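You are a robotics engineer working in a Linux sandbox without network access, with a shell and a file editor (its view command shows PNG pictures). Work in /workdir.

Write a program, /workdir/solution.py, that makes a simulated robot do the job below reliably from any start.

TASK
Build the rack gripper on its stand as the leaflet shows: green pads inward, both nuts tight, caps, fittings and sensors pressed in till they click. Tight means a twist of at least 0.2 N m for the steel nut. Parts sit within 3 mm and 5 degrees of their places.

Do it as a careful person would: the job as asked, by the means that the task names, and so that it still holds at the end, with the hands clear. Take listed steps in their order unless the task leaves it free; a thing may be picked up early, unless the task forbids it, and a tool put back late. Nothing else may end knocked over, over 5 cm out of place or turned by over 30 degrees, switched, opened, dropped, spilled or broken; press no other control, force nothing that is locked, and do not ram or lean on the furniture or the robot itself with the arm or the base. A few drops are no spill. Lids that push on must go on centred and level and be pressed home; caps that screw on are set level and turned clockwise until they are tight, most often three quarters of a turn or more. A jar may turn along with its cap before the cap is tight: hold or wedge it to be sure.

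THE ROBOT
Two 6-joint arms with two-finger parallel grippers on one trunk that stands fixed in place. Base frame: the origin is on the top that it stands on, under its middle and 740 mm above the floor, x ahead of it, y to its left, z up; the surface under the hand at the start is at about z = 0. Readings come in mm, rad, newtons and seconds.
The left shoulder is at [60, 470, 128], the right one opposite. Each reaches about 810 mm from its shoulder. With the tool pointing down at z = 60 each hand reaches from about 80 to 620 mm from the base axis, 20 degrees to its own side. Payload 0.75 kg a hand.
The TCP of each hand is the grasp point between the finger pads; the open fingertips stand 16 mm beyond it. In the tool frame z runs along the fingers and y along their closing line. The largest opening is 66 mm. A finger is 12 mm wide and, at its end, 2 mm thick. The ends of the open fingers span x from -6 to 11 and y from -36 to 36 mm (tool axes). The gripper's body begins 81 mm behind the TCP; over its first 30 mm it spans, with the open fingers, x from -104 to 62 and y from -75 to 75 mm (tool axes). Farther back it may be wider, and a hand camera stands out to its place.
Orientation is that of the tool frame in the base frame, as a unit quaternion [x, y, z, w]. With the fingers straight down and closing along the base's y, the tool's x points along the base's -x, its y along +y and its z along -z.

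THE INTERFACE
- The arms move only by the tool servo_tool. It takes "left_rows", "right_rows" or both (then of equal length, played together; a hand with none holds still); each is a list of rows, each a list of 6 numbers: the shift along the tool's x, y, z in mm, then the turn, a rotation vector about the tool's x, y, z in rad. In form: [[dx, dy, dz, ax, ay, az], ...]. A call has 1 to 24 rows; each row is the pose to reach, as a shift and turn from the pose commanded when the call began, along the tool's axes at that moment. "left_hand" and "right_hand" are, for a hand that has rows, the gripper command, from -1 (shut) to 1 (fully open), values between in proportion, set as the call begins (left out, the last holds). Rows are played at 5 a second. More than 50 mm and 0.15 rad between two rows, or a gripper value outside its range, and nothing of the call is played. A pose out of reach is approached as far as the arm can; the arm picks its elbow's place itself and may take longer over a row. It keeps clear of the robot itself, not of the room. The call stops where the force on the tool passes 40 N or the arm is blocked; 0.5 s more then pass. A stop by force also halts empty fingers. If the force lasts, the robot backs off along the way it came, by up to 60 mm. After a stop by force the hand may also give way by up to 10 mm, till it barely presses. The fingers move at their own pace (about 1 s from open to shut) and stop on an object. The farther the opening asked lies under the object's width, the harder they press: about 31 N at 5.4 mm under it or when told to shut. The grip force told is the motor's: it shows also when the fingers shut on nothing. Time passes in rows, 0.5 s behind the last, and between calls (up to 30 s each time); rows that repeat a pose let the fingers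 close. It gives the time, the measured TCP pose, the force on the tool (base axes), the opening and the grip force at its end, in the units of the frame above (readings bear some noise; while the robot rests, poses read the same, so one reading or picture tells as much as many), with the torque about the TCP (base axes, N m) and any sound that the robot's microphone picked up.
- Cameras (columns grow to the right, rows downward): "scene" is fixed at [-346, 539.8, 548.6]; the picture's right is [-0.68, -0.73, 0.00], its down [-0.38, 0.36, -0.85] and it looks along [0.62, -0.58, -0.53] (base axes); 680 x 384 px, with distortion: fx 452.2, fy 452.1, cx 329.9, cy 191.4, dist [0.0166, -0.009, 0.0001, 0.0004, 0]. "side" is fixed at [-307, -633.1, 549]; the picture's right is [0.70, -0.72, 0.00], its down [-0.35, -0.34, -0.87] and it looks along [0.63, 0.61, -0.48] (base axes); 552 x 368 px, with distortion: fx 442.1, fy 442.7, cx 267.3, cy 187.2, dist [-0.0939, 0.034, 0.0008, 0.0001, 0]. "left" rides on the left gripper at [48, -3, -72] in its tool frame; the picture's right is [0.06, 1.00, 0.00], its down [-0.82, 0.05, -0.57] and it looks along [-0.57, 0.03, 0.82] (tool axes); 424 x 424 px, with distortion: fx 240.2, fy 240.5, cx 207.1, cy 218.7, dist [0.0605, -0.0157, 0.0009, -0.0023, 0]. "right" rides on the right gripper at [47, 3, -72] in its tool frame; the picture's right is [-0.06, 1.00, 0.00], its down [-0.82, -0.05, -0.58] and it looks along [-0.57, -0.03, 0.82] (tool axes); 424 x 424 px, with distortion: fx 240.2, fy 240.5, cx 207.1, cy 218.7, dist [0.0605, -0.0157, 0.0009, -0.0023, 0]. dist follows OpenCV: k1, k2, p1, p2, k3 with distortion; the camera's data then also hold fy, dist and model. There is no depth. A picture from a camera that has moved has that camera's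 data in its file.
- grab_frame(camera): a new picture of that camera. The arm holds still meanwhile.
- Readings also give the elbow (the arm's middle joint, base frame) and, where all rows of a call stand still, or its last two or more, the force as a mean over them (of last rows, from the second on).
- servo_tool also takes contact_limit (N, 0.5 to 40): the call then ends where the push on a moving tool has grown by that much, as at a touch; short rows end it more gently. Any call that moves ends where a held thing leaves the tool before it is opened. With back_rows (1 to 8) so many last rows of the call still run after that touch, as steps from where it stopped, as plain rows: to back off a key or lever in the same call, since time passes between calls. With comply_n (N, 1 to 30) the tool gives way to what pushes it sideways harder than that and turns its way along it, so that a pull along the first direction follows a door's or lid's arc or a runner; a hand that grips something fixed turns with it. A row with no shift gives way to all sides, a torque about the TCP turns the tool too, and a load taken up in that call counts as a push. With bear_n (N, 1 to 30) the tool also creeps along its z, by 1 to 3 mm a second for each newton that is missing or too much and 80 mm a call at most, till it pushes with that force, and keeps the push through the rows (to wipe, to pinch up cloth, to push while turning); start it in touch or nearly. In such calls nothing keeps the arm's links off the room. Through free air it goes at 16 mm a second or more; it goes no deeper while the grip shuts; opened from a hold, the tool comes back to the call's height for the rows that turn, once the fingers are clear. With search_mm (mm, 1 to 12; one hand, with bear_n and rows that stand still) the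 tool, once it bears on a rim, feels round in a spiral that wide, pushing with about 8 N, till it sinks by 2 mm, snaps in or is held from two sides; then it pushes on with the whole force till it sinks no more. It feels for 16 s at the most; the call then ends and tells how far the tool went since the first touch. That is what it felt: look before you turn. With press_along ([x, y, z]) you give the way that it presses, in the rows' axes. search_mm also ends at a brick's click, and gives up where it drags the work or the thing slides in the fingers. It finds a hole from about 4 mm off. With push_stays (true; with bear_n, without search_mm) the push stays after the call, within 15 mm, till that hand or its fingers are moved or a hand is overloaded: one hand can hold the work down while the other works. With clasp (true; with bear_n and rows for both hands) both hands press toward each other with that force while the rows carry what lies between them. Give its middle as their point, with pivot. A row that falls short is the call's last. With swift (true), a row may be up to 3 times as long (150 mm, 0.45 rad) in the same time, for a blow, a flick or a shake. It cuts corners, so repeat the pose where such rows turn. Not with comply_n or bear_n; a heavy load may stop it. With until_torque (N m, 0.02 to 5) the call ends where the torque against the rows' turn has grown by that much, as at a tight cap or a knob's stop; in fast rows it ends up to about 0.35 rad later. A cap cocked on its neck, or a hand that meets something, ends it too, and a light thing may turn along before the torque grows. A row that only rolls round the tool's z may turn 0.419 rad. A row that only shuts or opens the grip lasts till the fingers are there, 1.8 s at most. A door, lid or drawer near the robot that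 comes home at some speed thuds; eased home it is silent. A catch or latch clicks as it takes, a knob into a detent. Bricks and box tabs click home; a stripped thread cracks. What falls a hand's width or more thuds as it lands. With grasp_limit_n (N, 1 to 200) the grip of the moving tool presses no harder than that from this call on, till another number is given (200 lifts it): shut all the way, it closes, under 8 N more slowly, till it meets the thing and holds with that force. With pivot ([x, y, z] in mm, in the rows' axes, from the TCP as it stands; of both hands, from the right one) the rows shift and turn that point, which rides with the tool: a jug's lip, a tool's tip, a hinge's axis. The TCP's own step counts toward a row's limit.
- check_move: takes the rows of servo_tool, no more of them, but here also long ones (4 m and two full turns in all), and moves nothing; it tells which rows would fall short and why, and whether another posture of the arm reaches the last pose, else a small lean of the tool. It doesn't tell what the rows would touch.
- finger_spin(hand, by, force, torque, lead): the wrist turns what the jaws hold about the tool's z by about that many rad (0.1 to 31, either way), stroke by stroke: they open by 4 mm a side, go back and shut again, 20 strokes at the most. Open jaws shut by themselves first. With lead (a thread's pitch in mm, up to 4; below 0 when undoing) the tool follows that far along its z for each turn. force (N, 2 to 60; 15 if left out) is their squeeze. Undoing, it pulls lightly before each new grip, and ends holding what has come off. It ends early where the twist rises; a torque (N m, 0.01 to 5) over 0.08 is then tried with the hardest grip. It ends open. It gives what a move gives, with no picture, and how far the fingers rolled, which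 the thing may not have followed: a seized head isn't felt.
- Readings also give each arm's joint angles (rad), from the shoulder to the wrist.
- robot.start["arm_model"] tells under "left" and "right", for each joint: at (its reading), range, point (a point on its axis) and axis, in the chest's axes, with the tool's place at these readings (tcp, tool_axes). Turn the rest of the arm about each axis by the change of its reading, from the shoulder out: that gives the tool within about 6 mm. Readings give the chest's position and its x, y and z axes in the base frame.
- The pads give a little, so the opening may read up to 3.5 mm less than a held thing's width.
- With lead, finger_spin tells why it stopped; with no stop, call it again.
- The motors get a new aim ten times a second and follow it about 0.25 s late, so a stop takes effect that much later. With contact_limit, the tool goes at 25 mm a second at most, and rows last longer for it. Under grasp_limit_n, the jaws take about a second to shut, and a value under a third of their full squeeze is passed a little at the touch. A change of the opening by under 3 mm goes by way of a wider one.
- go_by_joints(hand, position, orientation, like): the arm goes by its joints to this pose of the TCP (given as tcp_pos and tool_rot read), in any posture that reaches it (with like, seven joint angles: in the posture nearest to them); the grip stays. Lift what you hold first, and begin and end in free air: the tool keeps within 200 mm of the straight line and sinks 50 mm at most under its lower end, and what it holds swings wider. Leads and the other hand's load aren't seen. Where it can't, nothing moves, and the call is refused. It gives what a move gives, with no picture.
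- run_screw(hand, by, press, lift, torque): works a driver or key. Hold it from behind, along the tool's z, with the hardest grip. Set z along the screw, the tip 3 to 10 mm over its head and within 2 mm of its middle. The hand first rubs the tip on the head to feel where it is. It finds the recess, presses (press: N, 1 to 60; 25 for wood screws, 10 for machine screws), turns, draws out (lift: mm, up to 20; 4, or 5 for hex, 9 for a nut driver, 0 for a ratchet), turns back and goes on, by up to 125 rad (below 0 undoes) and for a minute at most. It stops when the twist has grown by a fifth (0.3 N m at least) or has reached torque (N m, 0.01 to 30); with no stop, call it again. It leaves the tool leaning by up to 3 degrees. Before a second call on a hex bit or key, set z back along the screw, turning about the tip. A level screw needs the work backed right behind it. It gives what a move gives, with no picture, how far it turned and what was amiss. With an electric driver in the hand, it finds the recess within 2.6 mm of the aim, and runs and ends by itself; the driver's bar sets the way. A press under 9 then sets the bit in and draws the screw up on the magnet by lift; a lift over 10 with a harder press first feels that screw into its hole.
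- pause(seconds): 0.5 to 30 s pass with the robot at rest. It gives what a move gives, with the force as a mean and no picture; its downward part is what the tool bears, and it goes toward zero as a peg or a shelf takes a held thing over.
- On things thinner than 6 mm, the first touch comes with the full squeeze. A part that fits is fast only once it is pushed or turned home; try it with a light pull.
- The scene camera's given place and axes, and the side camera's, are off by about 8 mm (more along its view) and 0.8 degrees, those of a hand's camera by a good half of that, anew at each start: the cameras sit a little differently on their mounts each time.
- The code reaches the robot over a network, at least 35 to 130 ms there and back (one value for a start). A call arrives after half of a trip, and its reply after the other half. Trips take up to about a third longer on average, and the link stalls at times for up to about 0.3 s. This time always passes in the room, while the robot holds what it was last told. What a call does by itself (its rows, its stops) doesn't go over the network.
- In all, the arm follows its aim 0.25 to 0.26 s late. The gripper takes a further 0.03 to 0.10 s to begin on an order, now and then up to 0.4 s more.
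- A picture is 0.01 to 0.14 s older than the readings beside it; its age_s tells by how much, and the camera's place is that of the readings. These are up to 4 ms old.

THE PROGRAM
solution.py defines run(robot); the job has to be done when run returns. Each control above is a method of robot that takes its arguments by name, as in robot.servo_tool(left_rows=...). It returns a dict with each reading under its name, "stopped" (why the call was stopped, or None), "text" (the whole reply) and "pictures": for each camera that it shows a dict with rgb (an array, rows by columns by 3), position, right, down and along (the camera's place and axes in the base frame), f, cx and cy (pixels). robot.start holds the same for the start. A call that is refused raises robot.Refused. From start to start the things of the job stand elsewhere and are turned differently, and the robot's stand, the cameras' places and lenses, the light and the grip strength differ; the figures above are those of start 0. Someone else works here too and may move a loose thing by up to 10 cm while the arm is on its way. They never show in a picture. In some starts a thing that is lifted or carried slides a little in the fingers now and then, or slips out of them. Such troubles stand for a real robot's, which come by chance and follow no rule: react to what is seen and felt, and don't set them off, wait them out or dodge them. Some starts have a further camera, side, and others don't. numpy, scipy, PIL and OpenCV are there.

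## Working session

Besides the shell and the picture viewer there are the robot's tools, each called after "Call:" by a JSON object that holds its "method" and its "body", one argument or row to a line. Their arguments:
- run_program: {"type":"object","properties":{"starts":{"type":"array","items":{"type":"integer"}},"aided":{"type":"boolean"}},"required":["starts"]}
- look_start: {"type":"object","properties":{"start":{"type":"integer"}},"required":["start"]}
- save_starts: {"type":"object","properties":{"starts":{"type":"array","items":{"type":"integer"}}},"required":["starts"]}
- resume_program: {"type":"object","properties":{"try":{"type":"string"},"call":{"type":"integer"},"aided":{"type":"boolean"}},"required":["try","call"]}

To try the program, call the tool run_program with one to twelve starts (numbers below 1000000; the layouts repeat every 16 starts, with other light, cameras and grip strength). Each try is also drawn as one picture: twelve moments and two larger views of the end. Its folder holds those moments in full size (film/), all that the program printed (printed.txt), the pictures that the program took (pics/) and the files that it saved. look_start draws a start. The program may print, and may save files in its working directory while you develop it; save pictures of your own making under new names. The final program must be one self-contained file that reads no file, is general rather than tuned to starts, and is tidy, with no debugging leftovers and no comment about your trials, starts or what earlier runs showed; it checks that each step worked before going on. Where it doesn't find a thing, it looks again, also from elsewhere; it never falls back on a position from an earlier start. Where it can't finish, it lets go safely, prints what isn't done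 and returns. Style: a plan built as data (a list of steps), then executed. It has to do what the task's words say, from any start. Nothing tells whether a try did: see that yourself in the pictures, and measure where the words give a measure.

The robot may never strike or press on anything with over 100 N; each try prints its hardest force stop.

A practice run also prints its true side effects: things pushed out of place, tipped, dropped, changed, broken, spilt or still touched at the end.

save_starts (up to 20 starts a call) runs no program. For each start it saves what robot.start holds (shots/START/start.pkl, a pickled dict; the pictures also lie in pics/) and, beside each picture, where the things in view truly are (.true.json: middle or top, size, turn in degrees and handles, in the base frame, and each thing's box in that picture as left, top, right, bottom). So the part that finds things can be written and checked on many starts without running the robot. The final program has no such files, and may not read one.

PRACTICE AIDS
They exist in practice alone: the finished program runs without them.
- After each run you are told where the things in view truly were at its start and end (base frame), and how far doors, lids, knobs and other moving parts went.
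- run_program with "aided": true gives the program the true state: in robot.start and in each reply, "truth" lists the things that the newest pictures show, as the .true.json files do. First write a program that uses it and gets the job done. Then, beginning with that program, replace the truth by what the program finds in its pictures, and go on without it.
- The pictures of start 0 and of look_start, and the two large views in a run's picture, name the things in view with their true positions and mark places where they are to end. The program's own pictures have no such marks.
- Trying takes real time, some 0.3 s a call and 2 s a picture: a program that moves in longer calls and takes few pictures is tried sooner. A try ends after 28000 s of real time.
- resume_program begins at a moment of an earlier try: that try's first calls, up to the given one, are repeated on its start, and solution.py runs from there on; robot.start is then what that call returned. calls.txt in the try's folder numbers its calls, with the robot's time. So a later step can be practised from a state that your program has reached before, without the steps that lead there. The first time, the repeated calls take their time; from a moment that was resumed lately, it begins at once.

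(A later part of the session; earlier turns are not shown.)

```bash
cd /workdir/dev; cat core.py shape.py
```

```text
import re
from collections import Counter
from functools import cache
from itertools import chain, islice

import numpy as np
import cv2
from scipy.ndimage import distance_transform_edt
from scipy.spatial.transform import Rotation

FULL_OPENING = 66.0


# ---------------------------------------------------------------- geometry

def turn(vector):
    return cv2.Rodrigues(np.asarray(vector, float))[0]


def turn_vector(rotation):
    return Rotation.from_matrix(rotation).as_rotvec()


def about(axis, degrees):
    return turn(np.eye(3)["xyz".index(axis)] * np.radians(degrees))


def pose(position=(0, 0, 0), rotation=None):
    result = np.eye(4)
    result[:3, 3] = position
    if rotation is not None:
        result[:3, :3] = rotation
    return result


def upright(x, y, z=0.0, yaw=0.0):
    return pose((x, y, z), about("z", yaw))


def raised(frame, height):
    return pose((0, 0, height)) @ frame


def inverse(frame):
    return pose(-frame[:3, :3].T @ frame[:3, 3], frame[:3, :3].T)


def carry(frame, points):
    return np.asarray(points, float) @ frame[:3, :3].T + frame[:3, 3]


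def nudge(frame, step):
    """The frame shifted by step[:3] and turned by step[3:], both along its own axes."""
    return frame @ pose(step[:3], turn(step[3:]))


def difference(frame, other):
    """The step that nudges frame onto other."""
    relative = inverse(frame) @ other
    return np.r_[relative[:3, 3], turn_vector(relative[:3, :3])]


def yaw_of(frame):
    return np.degrees(np.arctan2(frame[1, 0] - frame[0, 1], frame[0, 0] + frame[1, 1]))


def tilt_of(frame):
    return np.degrees(np.arccos(np.clip(frame[2, 2], -1, 1)))


def wrap(degrees, period=360.0):
    return (degrees + period / 2) % period - period / 2


def norm(vector):
    return float(np.linalg.norm(vector))


def first(items):
    return items[0]


def adjoint(frame):
    """Turns a nudge along the frame's axes into the same motion as shift at the origin and turn."""
    rotation, result = frame[:3, :3], np.zeros((6, 6))
    result[:3, :3] = result[3:, 3:] = rotation
    result[:3, 3:] = np.cross(frame[:3, 3], rotation.T).T
    return result


def camera_frame(picture):
    left, _, right = np.linalg.svd(np.array([picture["right"], picture["down"], picture["along"]], float).T)
    return pose(picture["position"], left @ right)


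# ---------------------------------------------------------------- shapes

def box(x0, x1, y0, y1, z0, z1):
    return ("box", x0, x1, y0, y1, z0, z1)


def slab(length, width, z0, z1, x=0.0, y=0.0):
    return box(x - length / 2, x + length / 2, y - width / 2, y + width / 2, z0, z1)


def rod(diameter, z0, z1, x=0.0, y=0.0):
    return ("rod", x, y, diameter / 2, z0, z1)


class Shape:
    """A body made of boxes and upright rods, with the edges that it shows to a camera."""

    def __init__(self, solids, marks=(), step=2.5):
        self.boxes = np.array([s[1:] for s in solids if s[0] == "box"], float).reshape(-1, 6)
        self.rods = np.array([s[1:] for s in solids if s[0] == "rod"], float).reshape(-1, 5)
        self.step = step
        points, tangents, across = [], [], []
        for outline, is_mark in [(s, False) for s in solids] + [(m, True) for m in marks]:
            for p, t, a in self._edges(outline, is_mark):
                points.append(p)
                tangents.append(t)
                across.append(a * (not is_mark))
        points, tangents, across = map(np.concatenate, (points, tangents, across))
        other = np.cross(tangents, across)
        filled = sum(self.holds(points + 0.1 * (i * across + j * other)).astype(int) for i in (-1, 1) for j in (-1, 1))
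        keep = (filled % 2 == 1) | ~across.any(1)
        self.points, self.tangents = points[keep], tangents[keep]
        flanks = [np.c_[np.tile(r[:3], (len(t), 1)), r[3] + t * (r[4] - r[3])]
                  for r in self.rods for t in [self._spread(r[4] - r[3], 0.6)]]
        self.flanks = np.concatenate(flanks) if flanks else np.zeros((0, 4))
        self.low, self.high = points.min(0), points.max(0)

    def _spread(self, length, share=1.0):
        count = max(1, round(length / (self.step * share)))
        return (np.arange(count) + 0.5) / count

    def _edges(self, outline, top_only):
        if outline[0] == "rod":
            _, x, y, radius, z0, z1 = outline
            for z in (z1,) if top_only else (z0, z1):
                angle = 2 * np.pi * self._spread(max(2 * np.pi * radius, 12 * self.step * 0.6), 0.6)
                out = np.c_[np.cos(angle), np.sin(angle), 0 * angle]
                yield [x, y, z] + radius * out, np.cross([0, 0, 1.0], out), out
            return
        limits = np.reshape(outline[1:], (3, 2)).astype(float)
        for axis in (0, 1) if top_only else (0, 1, 2):
            one, two = [k for k in range(3) if k != axis]
            for i in (0, 1):
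                for j in (1,) if top_only else (0, 1):
                    t = self._spread(limits[axis, 1] - limits[axis, 0])
                    p = np.zeros((len(t), 3))
                    p[:, axis] = limits[axis, 0] + t * (limits[axis, 1] - limits[axis, 0])
                    p[:, one], p[:, two] = limits[one, i], limits[two, j]
                    yield p, np.tile(np.eye(3)[axis], (len(t), 1)), np.tile(np.eye(3)[one], (len(t), 1))

    def gap(self, points):
        """Distance of points from the body, zero inside it."""
        p = points[:, None]
        outside = np.maximum(np.maximum(self.boxes[:, 0::2] - p, p - self.boxes[:, 1::2]), 0)
        radial = np.linalg.norm(p[..., :2] - self.rods[:, :2], axis=2) - self.rods[:, 2]
        axial = np.maximum(self.rods[:, 3] - p[..., 2], p[..., 2] - self.rods[:, 4])
        return np.c_[np.linalg.norm(outside, axis=2), np.hypot(np.maximum(radial, 0), np.maximum(axial, 0))].min(1)

    def holds(self, points):
        return self.gap(points) == 0

    def corners(self):
        """The corners of each solid."""
        angles = np.linspace(0, 2 * np.pi, 12, endpoint=False)
        return ([[(x, y, z) for x in limits[:2] for y in limits[2:4] for z in limits[4:]] for limits in self.boxes]
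                + [[(x + r * np.cos(a), y + r * np.sin(a), z) for a in angles for z in ends] for x, y, r, *ends in self.rods])

    def hides(self, points, eye, grow=-0.2):
        """Which points lie behind the body, grown by some mm, as seen from the eye."""
        start, way = points[:, None], (eye - points)[:, None] + 1e-9
        a, b = (self.boxes[:, 0::2] - grow - start) / way, (self.boxes[:, 1::2] + grow - start) / way
        hidden = (np.maximum(np.minimum(a, b).max(2), 0) < np.minimum(np.maximum(a, b).min(2), 1)).any(1)
        offset = start[..., :2] - self.rods[:, :2]
        square = (way[..., :2] ** 2).sum(2)
        middle = -(offset * way[..., :2]).sum(2) / square
        half = np.sqrt(np.maximum(middle ** 2 - ((offset ** 2).sum(2) - (self.rods[:, 2] + grow) ** 2) / square, 0))
        a, b = (self.rods[:, 3] - grow - start[..., 2]) / way[..., 2], (self.rods[:, 4] + grow - start[..., 2]) / way[..., 2]
        enter = np.maximum(np.maximum(middle - half, np.minimum(a, b)), 0)
        leave = np.minimum(np.minimum(middle + half, np.maximum(a, b)), 1)
        return hidden | (enter < leave).any(1)

    def outline(self, eye):
        """All edge points and their tangents, the flanks of the rods as seen from the eye included."""
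        toward = eye[:2] - self.flanks[:, :2]
        angle = np.arctan2(toward[:, 1], toward[:, 0])
        side = np.arccos(np.minimum(self.flanks[:, 2] / (np.linalg.norm(toward, axis=1) + 1e-9), 1))
        flanks = [np.c_[self.flanks[:, :2] + self.flanks[:, 2:3] * np.c_[np.cos(a), np.sin(a)], self.flanks[:, 3]]
                  for a in (angle - side, angle + side)]
        return (np.concatenate([self.points] + flanks),
                np.concatenate([self.tangents, np.tile([0, 0, 1.0], (2 * len(self.flanks), 1))]))
```

```bash
cd /workdir/dev; cat view.py parts.py
```

```text
# ---------------------------------------------------------------- pictures

def spread(shift, degrees):
    """The covariance of a pose known within these shifts (mm) and turns (degrees) along its own axes."""
    return np.diag(np.r_[np.broadcast_to(shift, 3), np.radians(np.broadcast_to(degrees, 3))] ** 2)


class Match:
    """Where a body lies in a camera's frame, how exactly the picture tells that, and how well its edges agree."""

    def __init__(self, frame, information, score, count):
        self.frame, self.information, self.score, self.count = frame, information, score, count


class View:
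    """An undistorted picture at twice its resolution, in which bodies are matched by their edges."""

    BINS = 12

    def __init__(self, picture):
        height, width = picture["rgb"].shape[:2]
        self.focus = np.array([picture["f"], picture.get("fy", picture["f"])], float)
        self.centre = np.array([picture["cx"], picture["cy"]], float)
        lens = np.array([[self.focus[0], 0, self.centre[0]], [0, self.focus[1], self.centre[1]], [0, 0, 1]])
        u, v = cv2.initUndistortRectifyMap(lens, np.array(picture.get("dist", np.zeros(5)), float), None,
                                           np.diag([2, 2, 1.0]) @ lens, (2 * width, 2 * height), cv2.CV_32FC1)
        fine = cv2.remap(picture["rgb"].astype(np.float32), u, v, cv2.INTER_CUBIC, borderMode=cv2.BORDER_REPLICATE)
        self.inside = ((u > 1) & (v > 1) & (u < width - 2) & (v < height - 2))[::2, ::2]
        self.free = self.inside.copy()
        fine = cv2.GaussianBlur(fine, (0, 0), 1.1)
        self.rgb = np.ascontiguousarray(fine[::2, ::2])
        du, dv = cv2.Sobel(fine, -1, 1, 0, scale=0.25), cv2.Sobel(fine, -1, 0, 1, scale=0.25)
        total = np.ones((1, 3), np.float32)
        self.tensor = cv2.merge([cv2.transform(a * b, total) for a, b in ((du, du), (du, dv), (dv, dv))])
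        self.noise = float(np.sqrt(np.median(self.tensor[::7, ::7, 0] + self.tensor[::7, ::7, 2]))) + 0.3
        self._responses = None

    def pixels(self, points):
        return points[..., :2] / np.maximum(points[..., 2:], 1) * self.focus + self.centre

    def rays(self, pixels):
        flat = (np.asarray(pixels, float) - self.centre) / self.focus
        return np.concatenate([flat, np.ones(flat.shape[:-1] + (1,))], -1)

    def shows(self, pixels):
        u, v = np.round(pixels).astype(int).T
        height, width = self.free.shape
        return (u >= 0) & (v >= 0) & (u < width) & (v < height) & self.free[v.clip(0, height - 1), u.clip(0, width - 1)]

    def strength(self, tensor, normals):
        """How clearly the picture has an edge across these normals, from 0 to 1, and its slope."""
        across = np.maximum(tensor[..., 0] * normals[..., 0] ** 2 + tensor[..., 2] * normals[..., 1] ** 2
                            + 2 * tensor[..., 1] * normals[..., 0] * normals[..., 1], 0)
        aligned = across / (tensor[..., 0] + tensor[..., 2] + 1e-3)
        return across / (across + (2.5 * self.noise + 1) ** 2) * aligned ** 4, np.sqrt(across)

    def edges(self, shape, frame, screens=()):
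        """The edge points of a body that the camera sees, with their pixels and normals."""
        eye = inverse(frame)[:3, 3]
        points, tangents = shape.outline(eye)
        seen = carry(frame, points)
        pixels = self.pixels(seen)
        along = self.pixels(seen + 0.1 * tangents @ frame[:3, :3].T) - pixels
        length = np.linalg.norm(along, axis=1)
        keep = np.flatnonzero(self.shows(pixels) & (seen[:, 2] > 20) & (length * seen[:, 2] > 0.03 * self.focus[0]))
        keep = keep[~shape.hides(points[keep], eye)]
        for screen, place, grow in screens:
            back = inverse(place)
            keep = keep[~screen.hides(carry(back, seen[keep]), back[:3, 3], grow)]
        return points[keep], pixels[keep], along[keep, ::-1] * [-1, 1] / length[keep, None]

    def candidates(self, pixels, normals, reach, count):
        """The offsets and strengths of the clearest edges along each normal."""
        steps = np.arange(-reach - 0.5, reach + 0.51, 0.5)
        lines = pixels[:, None] + steps[:, None] * normals[:, None]
        at = (2 * lines).astype(np.float32)
        strength, slope = self.strength(cv2.remap(self.tensor, at[..., 0], at[..., 1], cv2.INTER_LINEAR), normals[:, None])
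        before, here, after = slope[:, :-2], slope[:, 1:-1], slope[:, 2:]
        peak = (here >= before) & (here > after) & self.shows(lines[:, 1:-1].reshape(-1, 2)).reshape(here.shape)
        offsets = steps[1:-1] + 0.25 * (before - after) / np.minimum(before - 2 * here + after, -1e-6) * peak
        strength = strength[:, 1:-1] * peak
        best = np.argsort(-strength, axis=1)[:, :count]
        return np.take_along_axis(offsets, best, 1), np.take_along_axis(strength, best, 1)

    def slopes(self, frame, points, normals):
        """How far each edge point moves along its normal for each of the six nudges of the frame."""
        seen = carry(frame, points)
        pull = normals * self.focus / seen[:, 2:]
        pull = np.c_[pull, -(pull * seen[:, :2]).sum(1) / seen[:, 2]] @ frame[:3, :3]
        return np.c_[pull, np.cross(points, pull)]

    def responses(self):
        if self._responses is None:
            tensor = cv2.GaussianBlur(self.tensor, (0, 0), 1.0)[::2, ::2]
            angles = np.pi * np.arange(self.BINS) / self.BINS
            self._responses = np.array([
                cv2.GaussianBlur(self.strength(tensor, np.array([np.cos(a), np.sin(a)], np.float32))[0] * self.free, (0, 0), 1.0)
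                for a in angles], np.float32)
        return self._responses

    def slide(self, shape, frame, reach, screens=()):
        """Slides a body's outline over the picture; gives the best score and the frame that has it."""
        _, pixels, normals = self.edges(shape, frame, screens)
        if len(pixels) < 12:
            return 0.0, frame
        pick = np.linspace(0, len(pixels) - 1, min(len(pixels), 160)).astype(int)
        bins = np.round(np.arctan2(normals[pick, 1], normals[pick, 0]) * self.BINS / np.pi).astype(int) % self.BINS
        responses = self.responses()
        height, width = responses.shape[1:]
        total = np.zeros((2 * reach + 1, 2 * reach + 1), np.float32)
        for k, (u, v) in zip(bins, np.round(pixels[pick]).astype(int)):
            u0, v0, u1, v1 = max(u - reach, 0), max(v - reach, 0), min(u + reach + 1, width), min(v + reach + 1, height)
            total[v0 - v + reach:v1 - v + reach, u0 - u + reach:u1 - u + reach] += responses[k, v0:v1, u0:u1]
        v, u = np.unravel_index(total.argmax(), total.shape)
        old, new = self.rays([pixels.mean(0), pixels.mean(0) + (u - reach, v - reach)])
        return float(total[v, u]) / len(pick), pose(rotation=turn(np.cross(old / norm(old), new / norm(new)))) @ frame

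    def match(self, shape, guess, covariance, screens=(), start=None, reaches=(8, 3, 2), tries=48):
        """Fits a body to the picture near a guess of its frame that has this covariance."""
        frame, prior = guess if start is None else start, np.linalg.inv(covariance)
        random = np.random.default_rng(0)
        for round_, reach in enumerate(reaches):
            points, pixels, normals = self.edges(shape, frame, screens)
            if len(points) < 12:
                return Match(guess, np.zeros((6, 6)), 0.0, 0)
            offsets, strengths = self.candidates(pixels, normals, reach, 5 if reach > 3 else 2)
            slopes = self.slopes(frame, points, normals)
            share = 1 / np.sqrt(1 + (len(points) / 60) ** 2)
            back = difference(frame, guess)
            steps = np.zeros((1, 6))
            if round_ == 0 and tries > 1:
                within = np.linalg.inv(prior + slopes.T @ slopes / len(points) / (0.45 * reach) ** 2)
                steps = np.r_[steps, random.standard_normal((tries - 1, 6)) @ np.linalg.cholesky(within).T]
            squares = (slopes[:, :, None] * slopes[:, None]).reshape(-1, 36)
            for blur in np.geomspace(max(0.3 * reach, 0.5), 0.5, 7 if round_ == 0 else 4):
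                misses = offsets - (steps @ slopes.T)[..., None]
                near = strengths * np.exp(-0.5 * (misses / blur) ** 2)
                weights = near / (near.sum(2, keepdims=True) + 0.2) * share / blur ** 2
                information = (weights.sum(2) @ squares).reshape(-1, 6, 6)
                steps = np.linalg.solve(information + prior, ((weights * offsets).sum(2) @ slopes + prior @ back)[..., None])[..., 0]
            scores = (strengths * np.exp(-0.5 * ((offsets - (steps @ slopes.T)[..., None]) / 0.7) ** 2)).max(2).mean(1)
            best = np.argmax(scores * len(points) * share - 0.25 * (((steps - back) @ prior) * (steps - back)).sum(1))
            frame = nudge(frame, steps[best])
        return Match(frame, information[best], float(scores[best]), len(points))

    def locate(self, shape, guess, covariance, screens=(), coarse=None):
        """Fits a body whose frame is known within this covariance, from as many first guesses as that calls for."""
        points, pixels, normals = self.edges(shape, guess, screens)
        if len(points) < 12:
            return self.match(shape, guess, covariance, screens)
        slopes = self.slopes(guess, points, normals)
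        doubt = lambda rows: np.sqrt((rows @ covariance * rows).sum(1).mean())
        if doubt(slopes) < 3:
            return self.match(shape, guess, covariance, screens, reaches=(int(np.clip(3 * doubt(slopes) + 1, 4, 9)), 3, 2))
        unshifted = doubt(slopes - normals @ np.linalg.lstsq(normals, slopes, rcond=None)[0])
        steps = np.random.default_rng(0).standard_normal((int(np.clip(4 * unshifted ** 2, 1, 60)), 6)) @ np.linalg.cholesky(covariance).T
        steps[0] = 0
        reach = int(np.clip(4.5 * doubt(slopes), 8, 60))
        starts = sorted((self.slide(coarse or shape, nudge(guess, step), reach, screens) for step in steps), key=lambda s: -s[0])
        matches = [self.match(shape, guess, covariance, screens, start, (8, 4, 2, 2)) for _, start in starts[:3]]
        return max(matches, key=lambda match: match.score * match.count ** 0.5)


# ---------------------------------------------------------------- the parts

BOTH = (-1, 1)
TIPPED = (about("y", 90), about("y", 180))
SIDEWAYS = (about("x", 90), about("x", -90))


class Grip:
    """Where the pads meet a part, how wide it is there, and by which yaw their closing line is off its y axis."""

    def __init__(self, pinch, width, yaw=0):
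        self.pinch, self.width, self.yaw = np.array(pinch, float), width, yaw

    def fits(self, opening):
        return -4 < opening - self.width < 2

    def opening(self, spare):
        return min(self.width + spare, FULL_OPENING)


class Kind:
    """A kind of part: its shape, how often it repeats in a full turn (0 if round), its grips and its rests on the table.

    The first grip is the one to mount it with; the first rest is upright and the others follow from the ways it may fall.
    """

    def __init__(self, name, solids, marks=(), repeats=1, grips=(), falls=(), step=2.0):
        self.name, self.repeats, self.grips = name, repeats, grips
        self.shape, self.coarse = Shape(solids, marks, step), Shape(solids, marks, 2.5 * step)
        self.height = self.shape.high[2]
        self.rests = [pose()] + [self.on_table(rotation) for rotation in falls]

    def on_table(self, rotation):
        """The frame in which the part, turned this way, touches the table around the origin."""
        points = self.shape.points @ rotation.T
        return pose(-np.r_[(points.min(0) + points.max(0))[:2] / 2, points[:, 2].min()], rotation)


STAND = Kind("stand", [slab(200, 120, 4, 14), slab(79.5, 45.4, 14, 34)] + [rod(5.8, 34, 80, 28 * k) for k in BOTH], [], 2, step=3.5)
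PLATE = Kind("wrist plate", [slab(84, 50, 0, 10)], [rod(7.2, 0, 10, 28 * k) for k in BOTH], 2,
             [Grip((x, 0, 6.5), 50) for x in (0, 22)], step=2.5)
COVER = Kind("cover", [slab(92, 52, 0, 8)], [rod(7.3, 0, 8, 28 * k) for k in BOTH] + [rod(16, 0, 8)], 2,
             [Grip((x, 0, 6.5), 52) for x in (0, 22)], step=2.5)
HOUSING = Kind("housing",
               [slab(180, 52, 0, 7.8), rod(4.9, 7.8, 15.6)]
               + [s for k in BOTH for s in (box(-90, 90, *sorted((19.1 * k, 26 * k)), 7.8, 18), slab(4.2, 38.2, 7.8, 18, 87.9 * k),
                                            slab(28.4, 11.8, 7.8, 18, 25.5 * k))]
               + [slab(27.6, 28.8, 0, 12.7, 69.8 * i, 40.4 * j) for i in BOTH for j in BOTH],
               [rod(7.4, 0, 18, 28 * k) for k in BOTH]
               + [rod(d, 0, 12.7, 70 * i, 42 * j) for i in BOTH for j in BOTH for d in (22.8, 18.1, 10.8 if j > 0 else 7.9)],
               1, [Grip((0, 0, 11), 52)], step=3.0)
JAW = Kind("jaw", [box(26.5, 58.5, -18.5, 18.5, 0, 21.5), box(-58.5, 26.5, 8.5, 18.5, 0, 9.5),
                   slab(10, 10, 21.5, 30.5, 36.5), rod(6, 30.5, 39.5, 36.5)], [], 1,
           [Grip((33, 0, 19), 37), Grip((42.5, 0, 17), 32, 90), Grip((5, 13.5, 6.5), 10)], SIDEWAYS)
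FINGER = Kind("finger", [box(-20.5, 20.5, -12, 12, 0, 10), box(14, 20.5, -12, 12, 10, 75.5), box(3.5, 20.5, -12, 12, 75.5, 79),
                         box(9.7, 14, -11.4, 11.4, 45.7, 75.5)], [slab(10.6, 10.6, 0, 10, -8.5)], 1,
              [Grip((-7, 0, 6.5), 24), Grip((15, 0, 55), 24), Grip((12, 0, 75), 17, 90)],
              (about("y", 90), about("y", -109.2), *SIDEWAYS))
PINION = Kind("pinion", [rod(14, 0, 19.8)], [rod(14, 0, 10), rod(12, 0, 21), rod(5.5, 0, 0)], 0,
              [Grip((0, 0, 17.5), 14), Grip((0, 0, 10), 14)], TIPPED, 1.5)
NUT = Kind("nut", [rod(12, 0, 3.5), rod(27.1, 3.5, 16)], [rod(6.6, 0, 16)] * 4, 0, [Grip((0, 0, 9), 27)], TIPPED)
CAP = Kind("cap", [rod(16, 0, 15.4)], [rod(7, 0, 0)], 0, [Grip((0, 0, 10), 16), Grip((0, 0, 7.5), 16)], TIPPED, 1.5)
FITTING = Kind("fitting", [rod(6.6, 0, 8.5), rod(17.1, 8.5, 20.8), rod(15.2, 20.8, 28)], [rod(6.1, 0, 28)], 0,
               [Grip((0, 0, 18.5), 17), Grip((0, 0, 14), 17)], TIPPED, 1.5)
SENSOR = Kind("sensor", [rod(9.6, 0, 11), rod(17, 11, 15), rod(12.9, 15, 39.7)], [rod(12.9, 0, 33)], 0,
              [Grip((0, 0, 24), 13)], [about("y", 95)], 1.5)
```

```bash
cd /workdir/dev; cat arm.py calib.py
```

```text
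# ---------------------------------------------------------------- arms

DOWN = np.diag([-1.0, 1.0, -1.0])
JOINT_LOW = np.array([-2.9, -1.7, 0.2, -2.8, 0.3, -2.95])
JOINT_HIGH = np.array([2.9, 1.17, 2.95, 2.8, 2.12, 2.95])
FRICTION_LAG = np.array([3.0, 18.0, 10.0, 4.5, 6.0, 4.5]) * 1e-3
LEAST_STEP = np.array([3.0, 12.0, 6.0, 0.0, 0.0, 4.0]) * 1e-3
HAND_LENGTH = 199.8
PAD = np.array([3.0, 0.0, 11.0])


class Trouble(Exception):
    """A step did not work."""


def tool_down(yaw=0.0, lean=0.0):
    """The tool's rotation with its camera looking toward yaw and its fingers leaning that way."""
    return about("z", yaw) @ about("y", -lean) @ DOWN


class Arm:
    """One arm: its joints as read and as commanded, and the corrections that give its true pose."""

    def __init__(self, robot, side, sounds):
        self.robot, self.side = robot, side
        self.shoulder = np.array([60.0, 470.0 if side == "left" else -470.0, 128.0])
        self.base, self.offsets = pose(self.shoulder), np.zeros(6)
        self.sounds, self.adrift = sounds, False
        self.read(robot.start)
        self.aim = self.joints.copy()
        self.mount = inverse(self.read_pose(self.joints)) @ camera_frame(robot.start["pictures"][side])
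        self.sag, self.parked = np.array([0, 0, 1.5e-3, 0, 2.5e-3, 0]), False
        self.load = self.grip = None

    @staticmethod
    def links(q):
        """The frames of the upper arm, the forearm, the wrist and the tool, from the shoulder."""
        upper = pose(rotation=turn([0, 0, q[0]]) @ turn([0, q[1], 0]))
        fore = upper @ pose((60, 0, 300), turn([0, q[2], 0]))
        wrist = fore @ pose((0, 0, 300), turn([0, 0, q[3]]) @ turn([0, q[4], 0]))
        return upper, fore, wrist, wrist @ pose((0, 0, HAND_LENGTH), turn([0, 0, q[5]]))

    @staticmethod
    def joints_for(frame):
        """The joint angles for a tool frame given from the shoulder; the arm is straight if it is too far."""
        wrist = frame[:3, 3] - HAND_LENGTH * frame[:3, 2]
        far, upper = norm(wrist), np.hypot(60, 300)
        azimuth, slope = np.arctan2(wrist[1], wrist[0]), np.arctan2(np.hypot(*wrist[:2]), wrist[2])
        raised = slope - np.arccos(np.clip((upper ** 2 + far ** 2 - 300 ** 2) / (2 * upper * far), -1, 1)) - np.arctan2(60, 300)
        fore = slope + np.arccos(np.clip((300 ** 2 + far ** 2 - upper ** 2) / (600 * far), -1, 1))
        rest = (turn([0, 0, azimuth]) @ turn([0, fore, 0])).T @ frame[:3, :3]
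        return np.array([azimuth, raised, fore - raised, np.arctan2(rest[1, 2], rest[0, 2]),
                         np.arccos(np.clip(rest[2, 2], -1, 1)), np.arctan2(rest[2, 1], -rest[2, 0])])

    def read_pose(self, q):
        return pose(self.shoulder) @ self.links(q)[3]

    def read_joints(self, frame):
        return self.joints_for(pose(-self.shoulder) @ frame)

    def tool(self, q=None):
        return self.base @ self.links((self.joints if q is None else q) + self.offsets)[3]

    def solve(self, frame):
        return self.joints_for(inverse(self.base) @ frame) - self.offsets

    def reaches(self, frame, least_bend=0.42):
        q = self.solve(frame)
        return bool((q > JOINT_LOW).all() and (q < JOINT_HIGH).all() and q[2] + self.offsets[2] > least_bend)

    def drawn_in(self, frame):
        """The frame moved toward the shoulder as far as the arm needs to reach it."""
        wrist = frame[:3, 3] - HAND_LENGTH * frame[:3, 2] - self.shoulder
        spare = np.sqrt(max(585 ** 2 - wrist[2] ** 2, 100 ** 2)) / norm(wrist[:2])
        return pose(np.r_[wrist[:2] * min(spare - 1, 0), 0]) @ frame

    def twists(self, q):
        """How each joint moves the tool, as columns of shift at the origin and turn."""
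        upper, fore, wrist, tool = (self.base @ link for link in self.links(q + self.offsets))
        axes = np.array([self.base[:3, 2], upper[:3, 1], fore[:3, 1], fore[:3, 2], wrist[:3, 1], tool[:3, 2]])
        points = np.array([link[:3, 3] for link in (upper, upper, fore, fore, wrist, tool)])
        return np.c_[np.cross(points, axes), axes].T

    def read(self, reply):
        value = lambda name: reply[f"{self.side}_{name}"]
        self.joints = self.read_joints(pose(value("tcp_pos"), Rotation.from_quat(value("tool_rot")).as_matrix()))
        self.force, self.torque = np.array(value("ft_force")), np.array(value("ft_torque"))
        self.opening, self.reply = value("grip_width"), reply
        self.sounds += re.findall("snap|click|pop", " ".join(re.findall("heard:.*", reply["text"])))

    def as_steps(self, rows):
        origin = self.read_pose(self.aim)
        return {self.side + "_rows": [difference(origin, self.read_pose(q)).tolist() for q in rows]}

    def allows(self, corners):
        """Asks the robot whether the arm can go through these joint angles without meeting it or a joint's end."""
        rows = self.rows([self.aim] + corners, 40)
        rows = [rows[k] for k in np.linspace(len(rows) - 1, 0, min(len(rows), 24)).astype(int)[::-1]]
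        try:
            text = self.robot.check_move(**self.as_steps(rows))["text"]
        except self.robot.Refused:
            return True
        if "fall short" in text: say('   BARRED', self.side, self.tool(corners[-1])[:3, 3], text[:300])
        return "fall short" not in text

    def holds_load(self):
        return self.grip.fits(self.opening)

    def play(self, rows, opening=None, **options):
        """Plays rows of joint angles; tells whether all of them were reached."""
        if opening is not None:
            options[self.side + "_hand"] = float(np.clip(2 * opening / FULL_OPENING - 1, -1, 1))
        for batch in (rows[k:k + 24] for k in range(0, len(rows), 24)):
            self.read(self.robot.servo_tool(**self.as_steps(batch), **options))
            self.aim = np.array(batch[-1])
            stopped = bool(self.reply["stopped"]) or "out of reach" in self.reply["text"]
            if stopped or "bear_n" in options:
                self.aim, self.adrift = self.joints.copy(), True
            if self.load and not self.holds_load():
                raise Trouble(f"the {self.load.kind.name} slipped out of the hand")
            if stopped:
                return False
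        return True

    def relaxed(self):
        """The command that just bears the arm's own weight where it is."""
        return self.joints - self.lag(self.joints, 0.1 * np.sign(self.solve(raised(self.tool(), 3)) - self.joints))

    def anchor(self):
        """Sets the commanded pose in absolute terms again, after a call that chose its own."""
        if self.adrift:
            aim = self.relaxed()
            frame = self.read_pose(aim)
            try:
                self.read(self.robot.go_by_joints(hand=self.side, position=frame[:3, 3].tolist(),
                                                  orientation=Rotation.from_matrix(frame[:3, :3]).as_quat().tolist()))
            except self.robot.Refused:
                return
            self.aim, self.adrift = aim, False

    def rows(self, corners, stride):
        """Rows from the first of these joint angles through the others, each at most a stride long."""
        path = corners[:1]
        for corner in corners[1:]:
            path += list(np.linspace(path[-1], np.clip(corner, JOINT_LOW - 0.04, JOINT_HIGH + 0.04), 9)[1:])
        frames = [self.read_pose(q) for q in path]
        steps = np.array([difference(a, b) for a, b in zip(frames, frames[1:])])
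        lengths = np.maximum(np.linalg.norm(steps[:, :3], axis=1) / stride, np.linalg.norm(steps[:, 3:], axis=1) / 0.14)
        along = np.r_[0, np.cumsum(lengths + 1e-9)]
        marks = np.linspace(0, along[-1], int(np.ceil(along[-1])) + 1)[1:]
        return list(np.array([np.interp(marks, along, column) for column in np.array(path).T]).T)

    def line(self, start, end):
        """Joint angles along the straight way between two tool frames."""
        way = difference(start, end)
        count = int(norm(way[:3]) / 20) + 1
        return [self.solve(self.drawn_in(nudge(start, way * (k + 1) / count))) for k in range(count)]

    def lag(self, q, way):
        """How far the joints trail their command when they move that way: their sag and their friction."""
        return self.sag + np.eye(6)[1] * 5e-5 * (norm(self.links(q)[2][:2, 3]) - 250) - way * FRICTION_LAG

    def leading(self, goal, point):
        """The command that brings a point of the tool to its goal against friction; sticky joints are spared small steps."""
        q, lag = self.solve(goal), self.joints - self.aim
        way = q - self.joints
        sliding = np.sign(way) * (lag - self.lag(q, np.sign(way))) < 0.6 * FRICTION_LAG
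        spared = np.abs(way) < np.where(sliding, 0.3, 1) * LEAST_STEP
        moves = np.diag([1, 1, 0.3, 50, 50, 50]) @ adjoint(pose(-carry(goal, point))) @ self.twists(q)
        way[~spared] = np.linalg.lstsq(moves[:, ~spared], moves @ way, rcond=None)[0]
        edge = self.lag(q, np.sign(way) * np.minimum(0.6 + np.abs(way) / (8 * FRICTION_LAG), 0.9))
        lag = np.where(way > 0, np.minimum(lag, edge), np.maximum(lag, edge))
        return np.where(spared | (np.abs(way) < 0.001), self.aim, self.joints + way - lag)

    def roll(self, angle, pace=0.4, opening=None, **options):
        """Turns the last joint alone to an angle, by so many rad a row."""
        rows = list(np.linspace(self.aim, np.r_[self.aim[:5], angle], int(abs(angle - self.aim[5]) / pace) + 2)[1:])
        return self.play(rows + rows[-1:], opening, **options)

    def follow(self, legs, opening=None):
        """Goes along legs, each some joint angles and a stride, with the command leading by the friction; halts between them."""
        here, rows = self.joints, [self.aim]
        for corners, stride in legs:
            aims = rows[-1:]
            for there in corners:
                way = np.clip((there - here) / 0.01, -0.85, 0.85)
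                aims += [here - self.lag(here, way), there - self.lag(there, way)]
                here = there
            rows += self.rows(aims, stride) + aims[-1:]
        return self.play(rows[1:], opening)

    def rise(self, height):
        self.anchor()
        self.follow([(self.line(self.tool(), raised(self.tool(), height)), 12)])

    def shut(self):
        self.play([self.aim] * 6, 0)

    def release(self, opening):
        self.play([self.aim if self.adrift else self.relaxed()] * 3, opening)

    def rest(self):
        self.read(self.robot.pause(seconds=0.5))

    def picture(self):
        self.rest()
        return self.robot.grab_frame(camera=self.side)["pictures"][self.side]

    def miss(self, goal, point):
        """How far a point of the tool is off its goal, across and in height, and how far the tool is turned off it."""
        tool = self.tool()
        way = carry(goal, point) - carry(tool, point)
        return np.array([norm(way[:2]), abs(way[2]), np.degrees(norm(turn_vector(goal[:3, :3] @ tool[:3, :3].T)))])

    def step(self, goal, point=PAD, stride=8, **options):
        """One step toward a tool frame; the joints that slide in it show how far they sag."""
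        self.anchor()
        before, rows = self.joints, self.rows([self.aim, self.leading(goal, point)], stride)
        done, moved = self.play(rows + rows[-1:], **options), self.joints - before
        surprise = np.clip(self.joints - self.aim - self.lag(self.joints, np.sign(moved)), -FRICTION_LAG, FRICTION_LAG)
        self.sag = self.sag + 0.5 * surprise * (np.abs(moved) > 0.005) * done
        return done

    def settle(self, goal, point=PAD, within=(0.7, 1.5, 0.7), tries=7):
        """Steps toward a tool frame until the miss is within these bounds."""
        for _ in range(tries):
            if (self.miss(goal, point) < within).all() or not self.step(goal, point):
                break
        return self.miss(goal, point)


# ---------------------------------------------------------------- calibration

FINGER_CORNERS = np.array([[8.7, 0, 15.8], [-0.75, -0.1, 15.7], [8.7, 2.5, 15.8], [-0.75, 2.5, 15.7], [-17.3, 7.3, -55.3],
                           [-23.7, 6.6, -51.5], [22.9, 18.3, -39.8], [20.4, 5.6, -39.5], [28.1, 5, -48.7], [21.5, 6.2, -60.5]])
FINGER_EDGES = (([11.24, 0.03, 16.13], [-1.69, -0.12, 15.81], 0.25, 0.85, 6),
                ([1.05, -0.7, 22.5], [-17.92, 4.56, -29.82], 0.15, 0.95, 22),
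                ([-0.78, 2.68, -9.8], [-19.04, 7.77, -60.17], 0.1, 0.9, 12),
                ([9.84, 4.56, 9.7], [17.76, 22.11, -30.18], 0.05, 0.7, 14))
ARM_DOUBT = np.r_[np.radians([3, 2, 2, 3.5, 3.5, 3.5]), [4] * 3, np.radians([0.6] * 3), [4] * 3, np.radians([0.6] * 3)]
JOINT_PLAY = np.array([2.5, 4, 4, 5, 5, 5]) * 1e-3
MATCH_NOISE = spread(0.15, 0.05)


def both_fingers(points, opening):
    return [(points + (0, opening / 2, 0)) * (1, side, 1) for side in BOTH]


class Fingers:
    """The edges of the gripper's fingers, which tell where the camera sits on the hand."""

    def __init__(self, opening):
        points = np.concatenate([np.add(a, np.outer(np.linspace(t0, t1, n), np.subtract(b, a))) for a, b, t0, t1, n in FINGER_EDGES])
        tangents = np.concatenate([[np.subtract(b, a) / norm(np.subtract(b, a))] * n for a, b, _, _, n in FINGER_EDGES])
        self.points, self.tangents = np.concatenate(both_fingers(points, opening)), np.concatenate(both_fingers(tangents, 0))

    def outline(self, eye):
        return self.points, self.tangents

    def hides(self, points, eye):
        return np.zeros(len(points), bool)


class Shot(View):
    """A picture from a hand, with the fingers masked out."""

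    def __init__(self, arm, picture):
        super().__init__(picture)
        self.arm, self.joints, self.opening = arm, arm.joints.copy(), arm.opening
        self.mask_fingers()

    def mask_fingers(self):
        hidden = np.zeros(self.free.shape, np.uint8)
        for corners in both_fingers(FINGER_CORNERS, self.opening):
            cv2.fillConvexPoly(hidden, cv2.convexHull(self.pixels(carry(inverse(self.arm.mount), corners)).round().astype(np.int32)), 1)
        self.free = self.inside & (cv2.dilate(hidden, np.ones((7, 7), np.uint8)) == 0)
        self._responses = None

    def unmask(self):
        self.free, self._responses = self.inside, None

    @property
    def camera(self):
        return self.arm.tool(self.joints) @ self.arm.mount


class Thing:
    """A body whose frame is tracked: in the base frame, or in the tool frame of the arm that carries it."""

    def __init__(self, kind):
        self.kind, self.frame, self.carrier = kind, None, None


class Tracker:
    """A Kalman filter over the errors of the arms (joint offsets, base, camera mount, play) and the frames of the things."""

    def __init__(self, arms):
        self.columns, self.covariance = {}, np.zeros((0, 0))
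        self.play, self.last_joints = {arm: np.zeros(6) for arm in arms}, {arm: arm.joints for arm in arms}
        for arm in arms:
            self._start(arm, np.diag(np.r_[ARM_DOUBT, JOINT_PLAY] ** 2))

    def _start(self, owner, covariance):
        if owner not in self.columns:
            self.columns[owner] = len(self.covariance) + np.arange(len(covariance))
            self.covariance = np.pad(self.covariance, (0, len(covariance)))
        own = self.columns[owner]
        self.covariance[own], self.covariance[:, own] = 0, 0
        self.covariance[np.ix_(own, own)] = covariance

    def put(self, thing, frame, covariance, carrier=None, base=None):
        """Starts to track a thing afresh; its frame may be given from a base, whose errors it then shares."""
        thing.frame, thing.carrier = frame if base is None else base.frame @ frame, carrier
        self._start(thing, covariance)
        if base is not None:
            shared = np.eye(len(self.covariance))
            shared[np.ix_(self.columns[thing], self.columns[base])] = adjoint(inverse(frame))
            self.covariance = shared @ self.covariance @ shared.T

    def loosen(self, thing, covariance):
        self.covariance[np.ix_(self.columns[thing], self.columns[thing])] += covariance

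    def moved(self, arm):
        """Forgets as much of the play in an arm's joints as its move since the last picture calls for."""
        kept = 0.93 * np.exp(-norm((arm.joints - self.last_joints[arm]) * (1, 1, 1, 1, 1, 0.3)) / 0.5)
        offsets, play = self.columns[arm][:6], self.columns[arm][18:]
        self.covariance[play] *= kept
        self.covariance[:, play] *= kept
        self.covariance[play, play] += (1 - kept ** 2) * JOINT_PLAY ** 2
        self.covariance[offsets, offsets] += (1 - kept ** 2) * (0.15 * JOINT_PLAY) ** 2
        arm.offsets = arm.offsets - (1 - kept) * self.play[arm]
        self.play[arm], self.last_joints[arm] = kept * self.play[arm], arm.joints

    def expect(self, shot, thing):
        """The frame in which a picture should show a thing, how that depends on the errors, and its covariance."""
        arm, slopes = shot.arm, np.zeros((6, len(self.covariance)))
        if thing.carrier is arm:
            seen = inverse(arm.mount) @ thing.frame
            slopes[:, self.columns[arm][12:18]] = -adjoint(inverse(seen))
        else:
            seen, twists = inverse(shot.camera) @ thing.frame, arm.twists(shot.joints)
            slopes[:, self.columns[arm]] = -adjoint(inverse(thing.frame)) @ np.c_[twists, adjoint(arm.base), adjoint(shot.camera), twists]
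        if thing in self.columns:
            slopes[:, self.columns[thing]] = np.eye(6)
        return seen, slopes, slopes @ self.covariance @ slopes.T + MATCH_NOISE

    def learn(self, shot, thing, match):
        seen, slopes, covariance = self.expect(shot, thing)
        prior = np.linalg.inv(covariance)
        gain = self.covariance @ slopes.T @ prior
        step = gain @ difference(seen, match.frame)
        self.covariance -= gain @ (covariance - np.linalg.inv(prior + match.information)) @ gain.T
        self.covariance = (self.covariance + self.covariance.T) / 2
        for owner, columns in self.columns.items():
            own = step[columns]
            if owner in self.play:
                owner.offsets, self.play[owner] = owner.offsets + own[:6] + own[18:], self.play[owner] + own[18:]
                owner.base, owner.mount = nudge(owner.base, own[6:12]), nudge(owner.mount, own[12:18])
            else:
                owner.frame = nudge(owner.frame, own)

    def learn_mount(self, shot):
        """Finds the fingers in a picture, which tells where the camera sits; tells whether that worked."""
        fingers, shape = Thing(None), Fingers(shot.opening)
        fingers.frame, fingers.carrier = np.eye(4), shot.arm
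        guess, _, covariance = self.expect(shot, fingers)
        shot.unmask()
        starts = [guess] + [pose(6 * side * way) @ guess for way in np.eye(3) for side in BOTH]
        match = max((shot.match(shape, guess, covariance, (), start, (14, 7, 3, 2), 60) for start in starts), key=lambda m: m.score)
        if match.score > 0.62:
            self.learn(shot, fingers, match)
        shot.mask_fingers()
        return match.score > 0.62
```

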